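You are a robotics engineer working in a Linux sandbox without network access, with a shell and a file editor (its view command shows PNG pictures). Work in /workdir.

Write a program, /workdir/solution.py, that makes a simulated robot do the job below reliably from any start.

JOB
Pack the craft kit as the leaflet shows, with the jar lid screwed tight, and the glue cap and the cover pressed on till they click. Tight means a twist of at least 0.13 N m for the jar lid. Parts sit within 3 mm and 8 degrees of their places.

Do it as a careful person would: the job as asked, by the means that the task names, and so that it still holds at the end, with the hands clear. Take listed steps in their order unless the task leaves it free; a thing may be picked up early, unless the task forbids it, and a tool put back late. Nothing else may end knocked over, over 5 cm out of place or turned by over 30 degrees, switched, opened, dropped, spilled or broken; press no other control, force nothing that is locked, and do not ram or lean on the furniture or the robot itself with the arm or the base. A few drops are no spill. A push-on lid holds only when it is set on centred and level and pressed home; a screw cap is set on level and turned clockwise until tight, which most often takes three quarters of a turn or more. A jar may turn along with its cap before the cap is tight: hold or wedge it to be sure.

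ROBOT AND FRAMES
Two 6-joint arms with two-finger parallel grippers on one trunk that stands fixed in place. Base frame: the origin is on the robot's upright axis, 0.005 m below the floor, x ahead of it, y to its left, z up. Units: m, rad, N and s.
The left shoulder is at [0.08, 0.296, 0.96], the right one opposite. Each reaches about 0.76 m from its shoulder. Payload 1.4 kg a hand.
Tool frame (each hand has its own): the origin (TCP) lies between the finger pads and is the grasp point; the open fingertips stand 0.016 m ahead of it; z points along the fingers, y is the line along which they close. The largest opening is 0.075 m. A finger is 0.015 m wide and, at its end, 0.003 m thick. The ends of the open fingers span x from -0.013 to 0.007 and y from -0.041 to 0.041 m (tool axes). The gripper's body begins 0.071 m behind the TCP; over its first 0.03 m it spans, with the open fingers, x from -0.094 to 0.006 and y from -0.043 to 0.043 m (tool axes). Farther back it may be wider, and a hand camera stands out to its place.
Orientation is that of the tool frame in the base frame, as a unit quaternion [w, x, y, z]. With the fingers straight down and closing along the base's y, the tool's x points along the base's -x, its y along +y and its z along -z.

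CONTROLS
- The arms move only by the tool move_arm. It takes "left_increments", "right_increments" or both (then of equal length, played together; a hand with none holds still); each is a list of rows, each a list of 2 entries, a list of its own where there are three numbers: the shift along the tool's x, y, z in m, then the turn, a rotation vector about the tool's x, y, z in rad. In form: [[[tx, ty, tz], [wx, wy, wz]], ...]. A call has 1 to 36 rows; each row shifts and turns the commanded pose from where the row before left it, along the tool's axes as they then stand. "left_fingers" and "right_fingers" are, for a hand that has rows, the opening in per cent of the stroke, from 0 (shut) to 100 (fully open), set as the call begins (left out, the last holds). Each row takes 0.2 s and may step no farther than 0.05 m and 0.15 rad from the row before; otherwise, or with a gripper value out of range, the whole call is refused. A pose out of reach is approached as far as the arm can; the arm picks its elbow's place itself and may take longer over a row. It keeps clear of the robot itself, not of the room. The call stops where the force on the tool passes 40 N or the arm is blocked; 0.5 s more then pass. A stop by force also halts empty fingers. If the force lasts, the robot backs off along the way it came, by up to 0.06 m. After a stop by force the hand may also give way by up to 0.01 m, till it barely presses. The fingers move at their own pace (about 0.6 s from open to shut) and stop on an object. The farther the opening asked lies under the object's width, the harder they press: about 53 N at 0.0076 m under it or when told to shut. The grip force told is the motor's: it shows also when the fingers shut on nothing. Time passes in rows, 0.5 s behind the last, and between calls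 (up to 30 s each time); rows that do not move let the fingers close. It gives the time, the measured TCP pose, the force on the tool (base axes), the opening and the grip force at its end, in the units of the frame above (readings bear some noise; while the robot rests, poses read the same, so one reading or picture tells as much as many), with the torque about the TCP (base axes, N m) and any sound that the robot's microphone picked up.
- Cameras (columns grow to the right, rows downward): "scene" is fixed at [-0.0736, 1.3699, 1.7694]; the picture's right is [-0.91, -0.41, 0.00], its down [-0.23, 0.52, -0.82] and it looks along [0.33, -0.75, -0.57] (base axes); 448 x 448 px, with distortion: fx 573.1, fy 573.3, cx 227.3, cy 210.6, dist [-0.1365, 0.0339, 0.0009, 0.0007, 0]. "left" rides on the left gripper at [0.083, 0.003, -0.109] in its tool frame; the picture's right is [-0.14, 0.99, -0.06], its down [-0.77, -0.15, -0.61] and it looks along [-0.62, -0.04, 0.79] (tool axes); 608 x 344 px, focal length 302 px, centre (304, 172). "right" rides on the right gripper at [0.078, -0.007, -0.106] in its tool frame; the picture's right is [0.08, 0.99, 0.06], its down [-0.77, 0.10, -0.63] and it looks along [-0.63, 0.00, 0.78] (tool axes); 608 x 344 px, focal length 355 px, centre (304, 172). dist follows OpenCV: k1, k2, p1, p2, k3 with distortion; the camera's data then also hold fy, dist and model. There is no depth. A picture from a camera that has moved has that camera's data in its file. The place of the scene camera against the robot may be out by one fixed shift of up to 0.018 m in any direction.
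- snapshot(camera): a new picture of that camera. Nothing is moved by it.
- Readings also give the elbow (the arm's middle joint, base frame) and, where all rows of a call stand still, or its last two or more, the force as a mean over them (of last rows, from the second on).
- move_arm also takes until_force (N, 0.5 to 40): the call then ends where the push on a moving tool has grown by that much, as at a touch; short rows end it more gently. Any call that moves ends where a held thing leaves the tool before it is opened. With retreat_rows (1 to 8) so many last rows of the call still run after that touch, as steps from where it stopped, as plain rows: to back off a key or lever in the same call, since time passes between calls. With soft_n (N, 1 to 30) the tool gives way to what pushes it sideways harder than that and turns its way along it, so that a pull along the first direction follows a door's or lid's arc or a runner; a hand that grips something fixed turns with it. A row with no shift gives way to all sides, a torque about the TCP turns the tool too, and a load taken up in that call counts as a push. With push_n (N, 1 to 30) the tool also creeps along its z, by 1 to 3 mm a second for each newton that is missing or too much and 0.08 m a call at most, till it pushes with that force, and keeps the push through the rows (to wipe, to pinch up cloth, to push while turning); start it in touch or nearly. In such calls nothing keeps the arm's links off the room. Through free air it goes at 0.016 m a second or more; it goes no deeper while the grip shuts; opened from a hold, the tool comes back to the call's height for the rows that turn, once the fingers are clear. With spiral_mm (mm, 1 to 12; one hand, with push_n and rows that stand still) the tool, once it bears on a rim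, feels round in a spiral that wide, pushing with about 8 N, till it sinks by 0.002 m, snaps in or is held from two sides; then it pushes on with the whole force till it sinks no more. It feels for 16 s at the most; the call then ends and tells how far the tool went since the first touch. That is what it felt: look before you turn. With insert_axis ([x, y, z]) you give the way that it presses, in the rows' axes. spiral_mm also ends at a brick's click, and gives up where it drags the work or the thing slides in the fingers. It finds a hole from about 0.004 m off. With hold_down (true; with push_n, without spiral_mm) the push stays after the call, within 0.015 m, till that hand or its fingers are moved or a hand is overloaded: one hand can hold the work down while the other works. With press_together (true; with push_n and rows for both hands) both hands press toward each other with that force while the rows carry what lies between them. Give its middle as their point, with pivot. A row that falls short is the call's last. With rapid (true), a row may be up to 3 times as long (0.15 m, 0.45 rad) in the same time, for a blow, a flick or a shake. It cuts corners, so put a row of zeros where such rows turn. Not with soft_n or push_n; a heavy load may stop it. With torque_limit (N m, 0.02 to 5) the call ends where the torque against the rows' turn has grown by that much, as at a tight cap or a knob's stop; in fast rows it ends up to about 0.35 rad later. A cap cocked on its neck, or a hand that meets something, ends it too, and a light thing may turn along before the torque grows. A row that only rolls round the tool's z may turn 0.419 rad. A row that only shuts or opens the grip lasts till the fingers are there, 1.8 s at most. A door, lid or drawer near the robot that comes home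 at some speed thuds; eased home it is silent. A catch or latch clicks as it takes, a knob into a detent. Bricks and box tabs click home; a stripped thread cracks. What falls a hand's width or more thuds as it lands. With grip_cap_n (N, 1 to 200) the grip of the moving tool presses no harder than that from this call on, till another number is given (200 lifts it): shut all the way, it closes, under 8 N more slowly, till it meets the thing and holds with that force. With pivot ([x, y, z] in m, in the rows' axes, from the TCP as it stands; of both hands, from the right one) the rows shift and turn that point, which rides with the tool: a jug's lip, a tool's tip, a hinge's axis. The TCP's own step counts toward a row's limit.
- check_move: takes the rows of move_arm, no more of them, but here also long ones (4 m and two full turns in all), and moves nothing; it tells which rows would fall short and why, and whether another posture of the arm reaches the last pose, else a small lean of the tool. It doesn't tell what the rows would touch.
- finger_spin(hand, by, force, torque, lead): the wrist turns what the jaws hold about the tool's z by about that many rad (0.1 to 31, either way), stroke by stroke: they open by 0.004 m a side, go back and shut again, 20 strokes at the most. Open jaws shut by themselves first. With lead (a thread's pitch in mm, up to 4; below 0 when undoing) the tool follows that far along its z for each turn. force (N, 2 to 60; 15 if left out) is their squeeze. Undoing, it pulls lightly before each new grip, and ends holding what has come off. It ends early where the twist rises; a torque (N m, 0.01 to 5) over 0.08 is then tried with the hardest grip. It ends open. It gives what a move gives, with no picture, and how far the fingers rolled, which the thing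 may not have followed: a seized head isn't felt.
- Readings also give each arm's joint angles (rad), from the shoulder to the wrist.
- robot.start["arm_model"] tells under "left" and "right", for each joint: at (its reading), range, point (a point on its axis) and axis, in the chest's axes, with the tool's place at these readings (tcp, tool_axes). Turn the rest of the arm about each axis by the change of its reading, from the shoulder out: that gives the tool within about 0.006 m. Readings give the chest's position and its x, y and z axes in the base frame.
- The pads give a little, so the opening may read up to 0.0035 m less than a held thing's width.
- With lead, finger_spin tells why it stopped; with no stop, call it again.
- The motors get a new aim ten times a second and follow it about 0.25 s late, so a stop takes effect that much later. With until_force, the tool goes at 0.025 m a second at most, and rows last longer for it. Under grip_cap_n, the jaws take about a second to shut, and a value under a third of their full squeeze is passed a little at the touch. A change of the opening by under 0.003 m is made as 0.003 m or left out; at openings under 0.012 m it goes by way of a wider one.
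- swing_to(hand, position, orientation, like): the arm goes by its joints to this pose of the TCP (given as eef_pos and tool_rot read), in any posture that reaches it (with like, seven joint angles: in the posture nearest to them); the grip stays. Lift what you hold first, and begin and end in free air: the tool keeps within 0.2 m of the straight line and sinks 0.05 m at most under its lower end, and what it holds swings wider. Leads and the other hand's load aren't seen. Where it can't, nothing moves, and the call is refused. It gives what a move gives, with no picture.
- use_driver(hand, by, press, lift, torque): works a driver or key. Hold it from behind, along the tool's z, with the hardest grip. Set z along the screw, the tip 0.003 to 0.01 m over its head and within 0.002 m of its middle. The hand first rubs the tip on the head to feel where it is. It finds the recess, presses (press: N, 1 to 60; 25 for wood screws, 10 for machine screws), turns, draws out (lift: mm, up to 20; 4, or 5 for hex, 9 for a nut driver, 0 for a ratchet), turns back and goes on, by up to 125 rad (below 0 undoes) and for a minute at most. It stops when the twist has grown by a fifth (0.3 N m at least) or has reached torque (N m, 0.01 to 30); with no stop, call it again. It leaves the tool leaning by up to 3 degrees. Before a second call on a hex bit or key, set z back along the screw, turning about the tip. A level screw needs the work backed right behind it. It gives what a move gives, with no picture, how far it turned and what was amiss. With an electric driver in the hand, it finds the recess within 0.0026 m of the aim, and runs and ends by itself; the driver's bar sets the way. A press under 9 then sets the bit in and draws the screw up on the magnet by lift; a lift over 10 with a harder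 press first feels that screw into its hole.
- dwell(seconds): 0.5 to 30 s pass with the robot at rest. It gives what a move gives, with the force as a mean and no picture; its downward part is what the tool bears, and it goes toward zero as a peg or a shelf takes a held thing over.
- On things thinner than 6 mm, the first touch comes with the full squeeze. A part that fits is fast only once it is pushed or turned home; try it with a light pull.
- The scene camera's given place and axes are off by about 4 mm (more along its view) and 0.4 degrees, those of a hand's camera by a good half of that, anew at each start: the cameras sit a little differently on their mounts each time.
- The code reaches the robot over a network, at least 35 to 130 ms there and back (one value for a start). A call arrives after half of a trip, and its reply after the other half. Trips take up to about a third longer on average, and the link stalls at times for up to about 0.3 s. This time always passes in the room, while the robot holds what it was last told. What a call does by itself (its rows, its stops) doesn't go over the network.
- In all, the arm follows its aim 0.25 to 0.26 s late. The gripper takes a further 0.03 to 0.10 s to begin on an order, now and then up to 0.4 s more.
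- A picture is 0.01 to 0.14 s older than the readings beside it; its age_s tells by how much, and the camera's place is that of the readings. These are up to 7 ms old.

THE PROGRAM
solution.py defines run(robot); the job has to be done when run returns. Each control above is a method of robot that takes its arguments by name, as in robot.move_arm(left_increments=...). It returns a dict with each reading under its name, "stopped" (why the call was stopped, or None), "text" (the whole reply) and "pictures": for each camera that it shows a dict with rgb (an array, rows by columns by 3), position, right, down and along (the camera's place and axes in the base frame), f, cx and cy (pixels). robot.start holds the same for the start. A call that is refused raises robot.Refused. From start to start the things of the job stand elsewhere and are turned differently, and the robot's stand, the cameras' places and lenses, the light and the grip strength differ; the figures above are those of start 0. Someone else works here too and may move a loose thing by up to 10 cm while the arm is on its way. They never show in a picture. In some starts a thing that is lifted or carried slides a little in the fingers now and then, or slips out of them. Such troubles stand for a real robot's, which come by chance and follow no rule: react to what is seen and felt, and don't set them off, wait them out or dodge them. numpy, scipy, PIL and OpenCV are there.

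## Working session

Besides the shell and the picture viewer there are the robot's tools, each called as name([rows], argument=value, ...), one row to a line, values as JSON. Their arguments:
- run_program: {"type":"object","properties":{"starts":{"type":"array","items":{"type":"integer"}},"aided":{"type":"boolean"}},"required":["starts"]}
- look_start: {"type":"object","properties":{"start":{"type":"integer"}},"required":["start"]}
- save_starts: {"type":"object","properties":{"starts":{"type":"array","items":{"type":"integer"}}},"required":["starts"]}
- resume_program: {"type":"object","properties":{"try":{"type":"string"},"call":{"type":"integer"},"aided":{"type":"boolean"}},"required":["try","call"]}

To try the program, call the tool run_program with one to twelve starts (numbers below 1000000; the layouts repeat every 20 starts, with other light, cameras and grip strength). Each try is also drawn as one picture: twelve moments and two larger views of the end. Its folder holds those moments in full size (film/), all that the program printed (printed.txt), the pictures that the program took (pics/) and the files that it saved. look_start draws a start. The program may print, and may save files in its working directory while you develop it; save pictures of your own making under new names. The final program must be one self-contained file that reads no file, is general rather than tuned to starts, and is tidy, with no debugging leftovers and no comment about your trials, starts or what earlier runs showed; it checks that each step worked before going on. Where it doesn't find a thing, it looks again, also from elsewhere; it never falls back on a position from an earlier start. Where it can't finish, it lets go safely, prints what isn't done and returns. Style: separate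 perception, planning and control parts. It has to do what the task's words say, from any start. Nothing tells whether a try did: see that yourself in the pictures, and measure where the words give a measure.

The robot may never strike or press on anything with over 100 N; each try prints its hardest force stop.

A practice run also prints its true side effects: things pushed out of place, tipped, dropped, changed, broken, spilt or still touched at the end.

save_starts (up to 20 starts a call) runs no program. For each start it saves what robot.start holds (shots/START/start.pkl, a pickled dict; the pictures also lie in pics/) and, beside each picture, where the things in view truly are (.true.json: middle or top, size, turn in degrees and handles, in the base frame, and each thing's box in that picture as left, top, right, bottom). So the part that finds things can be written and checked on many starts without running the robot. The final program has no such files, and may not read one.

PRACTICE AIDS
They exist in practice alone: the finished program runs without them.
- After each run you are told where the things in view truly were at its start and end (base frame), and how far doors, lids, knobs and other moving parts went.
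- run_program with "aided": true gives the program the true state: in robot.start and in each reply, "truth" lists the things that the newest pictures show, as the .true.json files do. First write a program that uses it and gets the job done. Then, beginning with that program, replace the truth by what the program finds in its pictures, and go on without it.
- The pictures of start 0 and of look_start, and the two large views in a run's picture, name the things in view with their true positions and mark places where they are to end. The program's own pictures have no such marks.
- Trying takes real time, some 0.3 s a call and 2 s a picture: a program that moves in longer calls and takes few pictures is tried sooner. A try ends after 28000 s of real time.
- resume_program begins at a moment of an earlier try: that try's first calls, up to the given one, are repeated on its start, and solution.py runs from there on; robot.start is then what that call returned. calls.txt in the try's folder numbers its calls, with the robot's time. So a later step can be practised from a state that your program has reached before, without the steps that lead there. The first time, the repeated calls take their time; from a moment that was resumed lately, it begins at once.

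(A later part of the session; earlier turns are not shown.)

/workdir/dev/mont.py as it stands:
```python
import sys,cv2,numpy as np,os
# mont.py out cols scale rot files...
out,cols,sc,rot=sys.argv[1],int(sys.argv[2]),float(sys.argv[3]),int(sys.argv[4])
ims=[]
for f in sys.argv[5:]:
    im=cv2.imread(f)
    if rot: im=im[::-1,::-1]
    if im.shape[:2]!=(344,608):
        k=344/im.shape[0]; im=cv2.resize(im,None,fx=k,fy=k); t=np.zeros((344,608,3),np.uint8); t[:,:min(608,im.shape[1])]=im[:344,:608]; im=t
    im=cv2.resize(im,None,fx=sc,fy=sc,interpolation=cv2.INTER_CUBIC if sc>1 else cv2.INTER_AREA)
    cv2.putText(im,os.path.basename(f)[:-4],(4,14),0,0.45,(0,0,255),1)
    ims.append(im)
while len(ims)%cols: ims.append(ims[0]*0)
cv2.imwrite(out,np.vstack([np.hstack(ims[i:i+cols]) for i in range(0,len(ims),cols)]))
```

View /workdir/v/a.png

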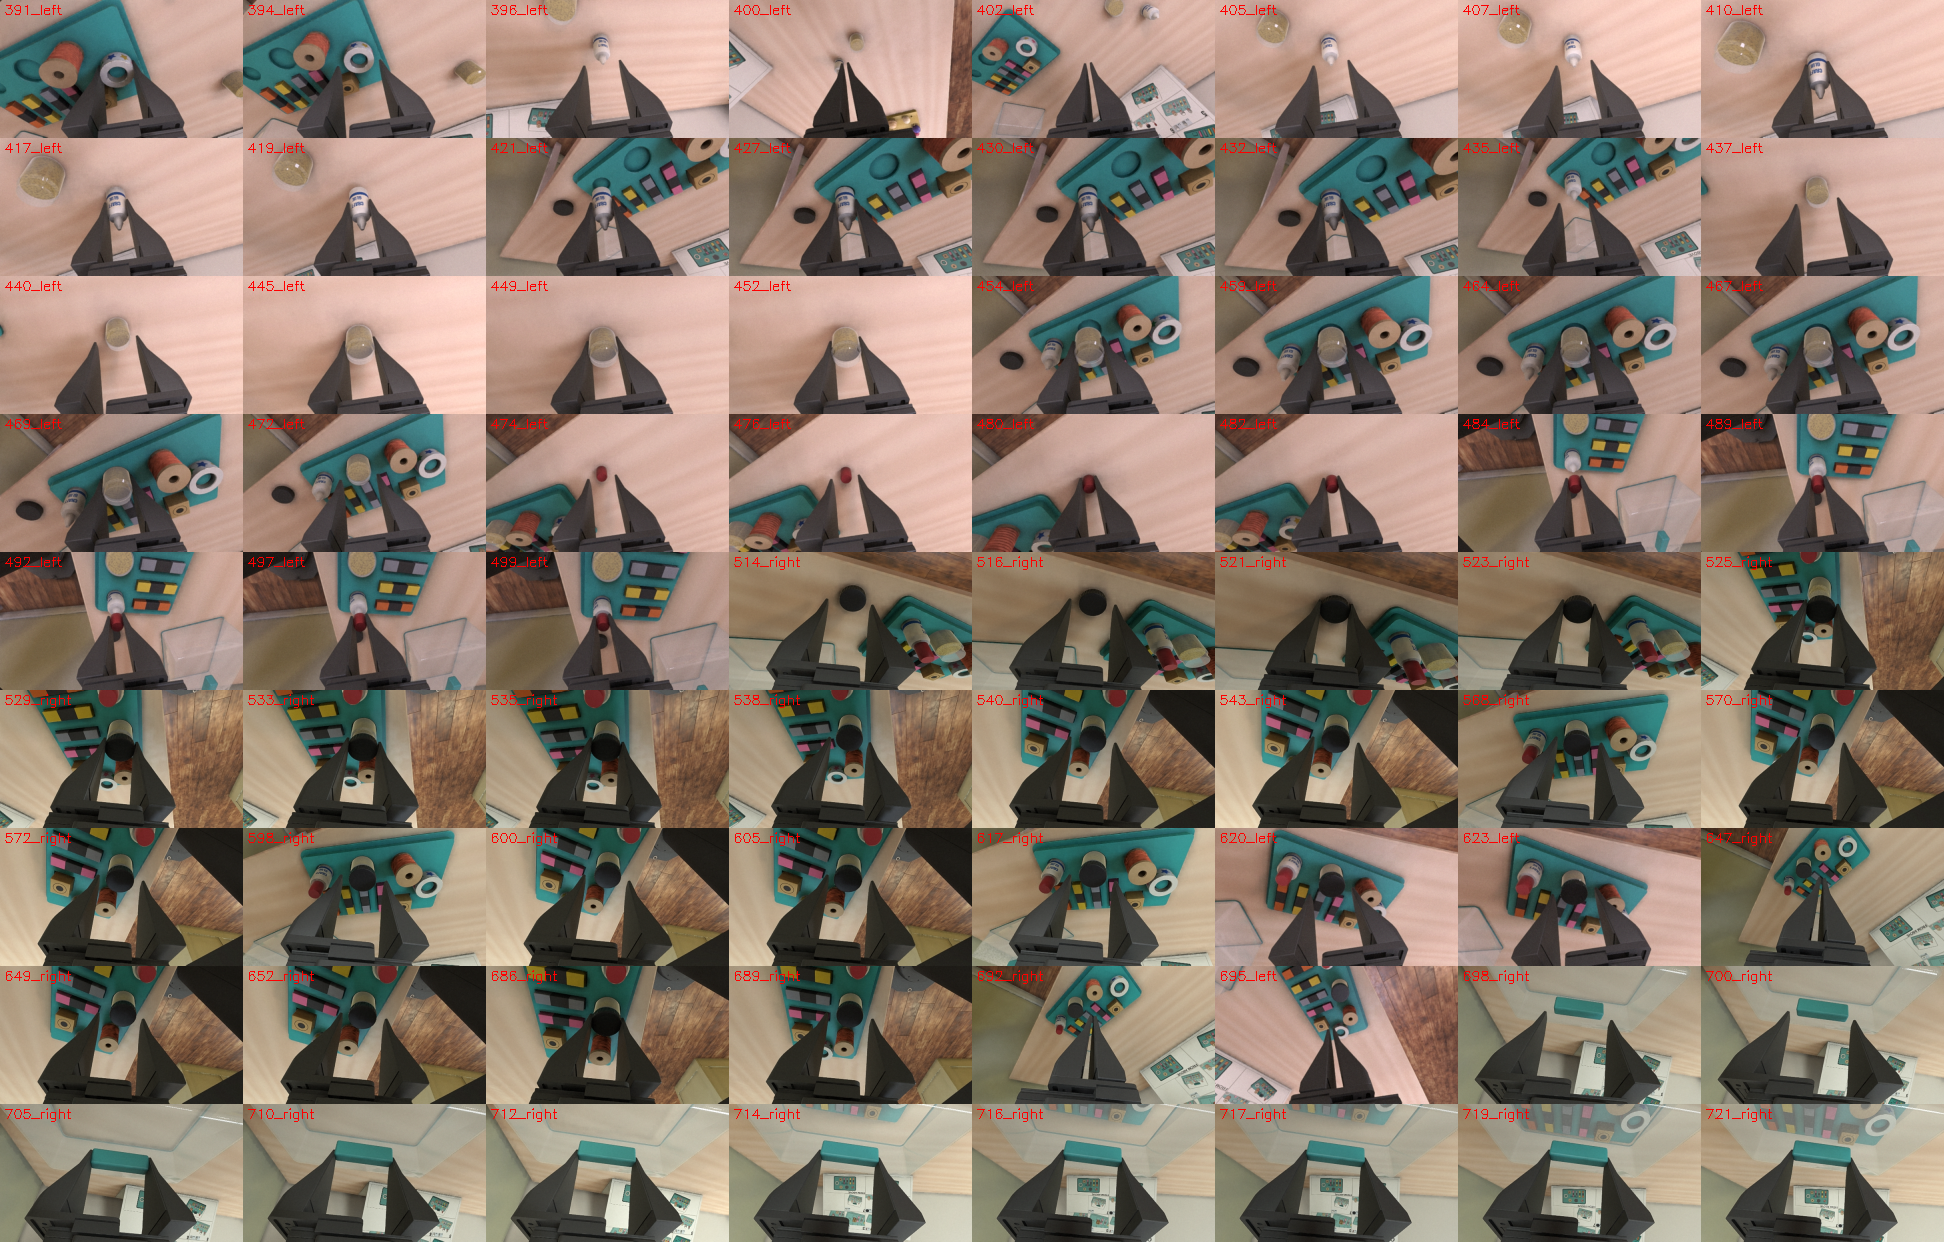

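View /workdir/runs/085_start444/film.png

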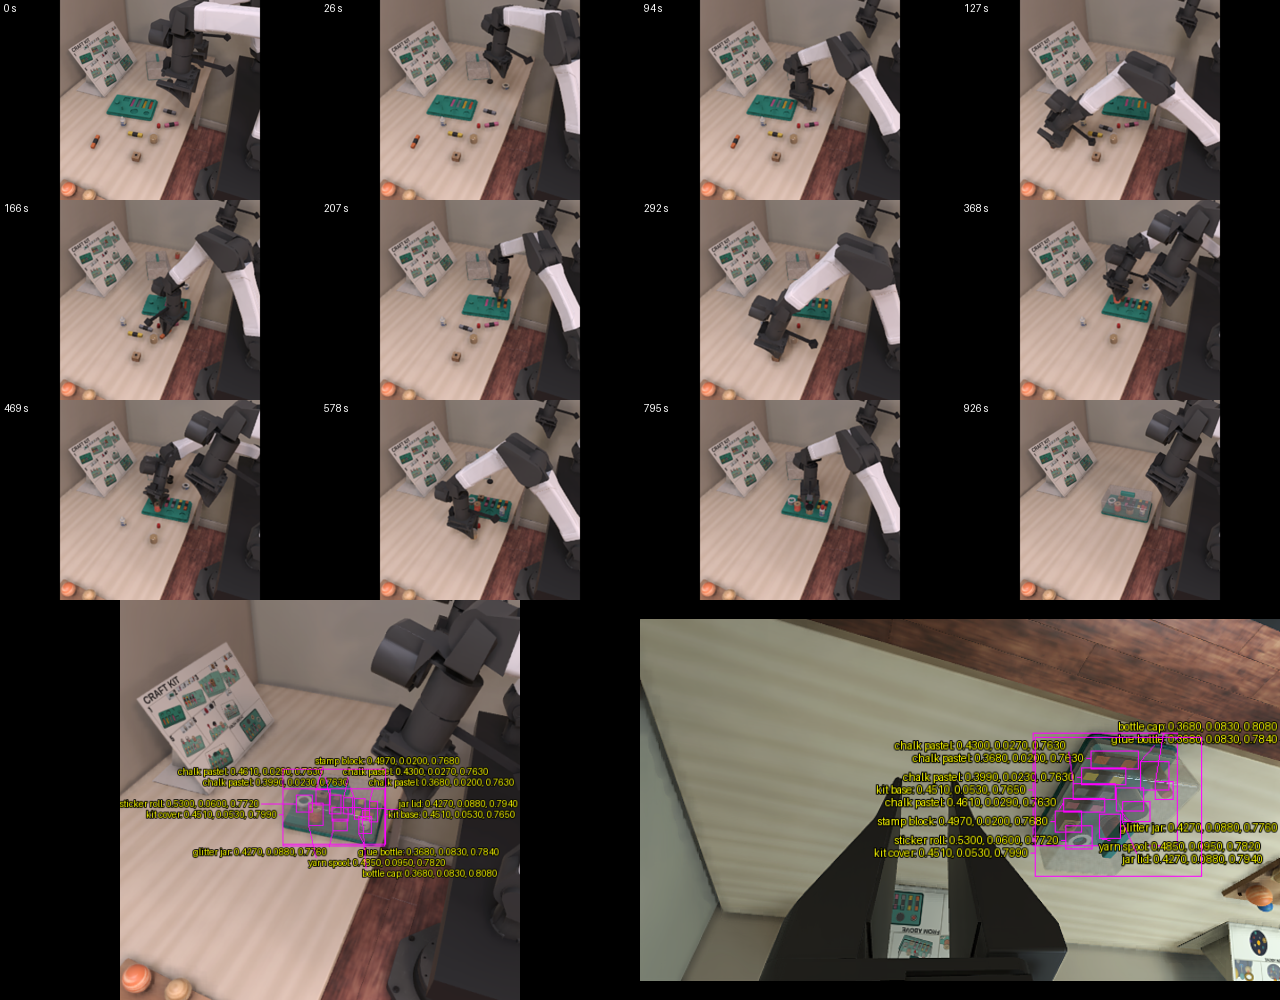

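```bash
cd /workdir && python dev/mont.py v/a.png 10 0.3 0 $(ls runs/084_start436/pics/*_right.png | tail -n +10 | tail -90); python dev/mont.py v/b.png 8 0.36 0 $(ls runs/085_start444/pics/*_right.png | tail -n +10 | head -40); cmp solution.py dev/final_084.py && python -c "import ast;ast.parse(open('solution.py').read())" && head -20 solution.py && grep -nci "start [0-9]\|trial\|debug\|todo" solution.py
```

```text
"""Packs the craft kit: the parts into the base, the glue cap and the jar lid on, the cover on.

Perception fits edge models of the parts to the hand cameras' pictures and calibrates the arms on the base.
Planning chooses the next move for the first part in the leaflet's order that isn't done.
Control carries that move out, checks it by sight, touch and sound, and backs out of it if it fails.
"""
import collections
import functools
import itertools
import re
from typing import NamedTuple

import cv2
import numpy as np
from scipy.spatial import ConvexHull

# ======================================================================================
# Geometry
# ======================================================================================

0
```

View /workdir/v/a.png

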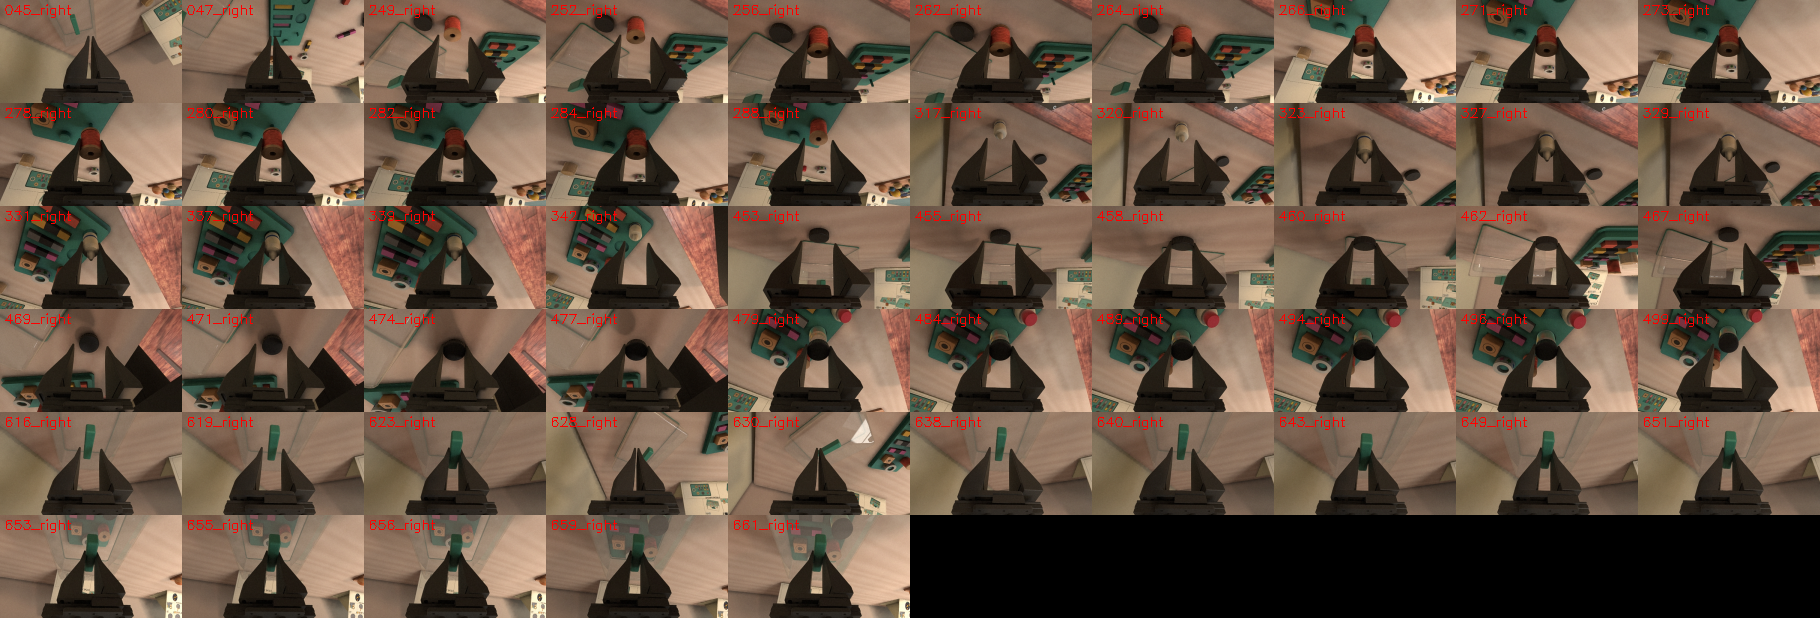

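View /workdir/v/b.png

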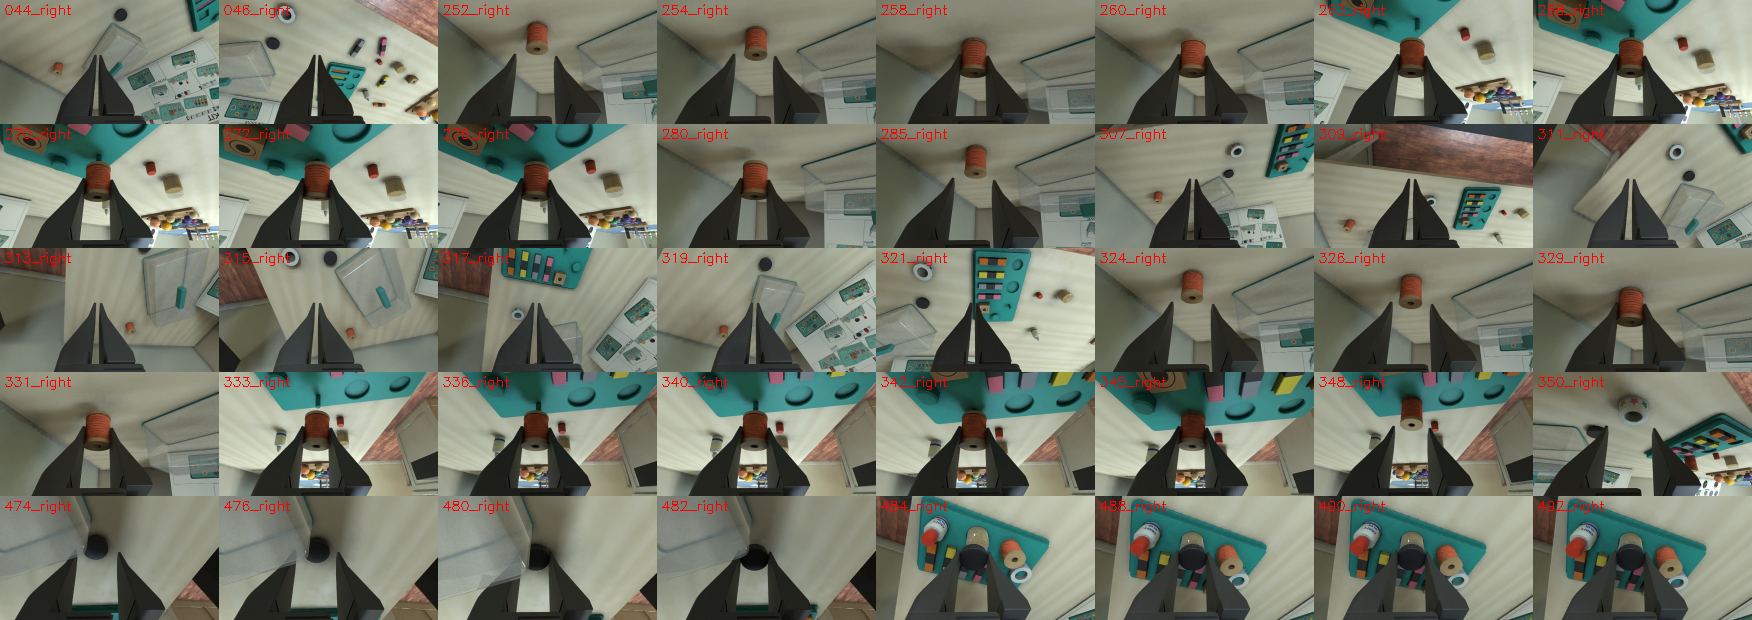

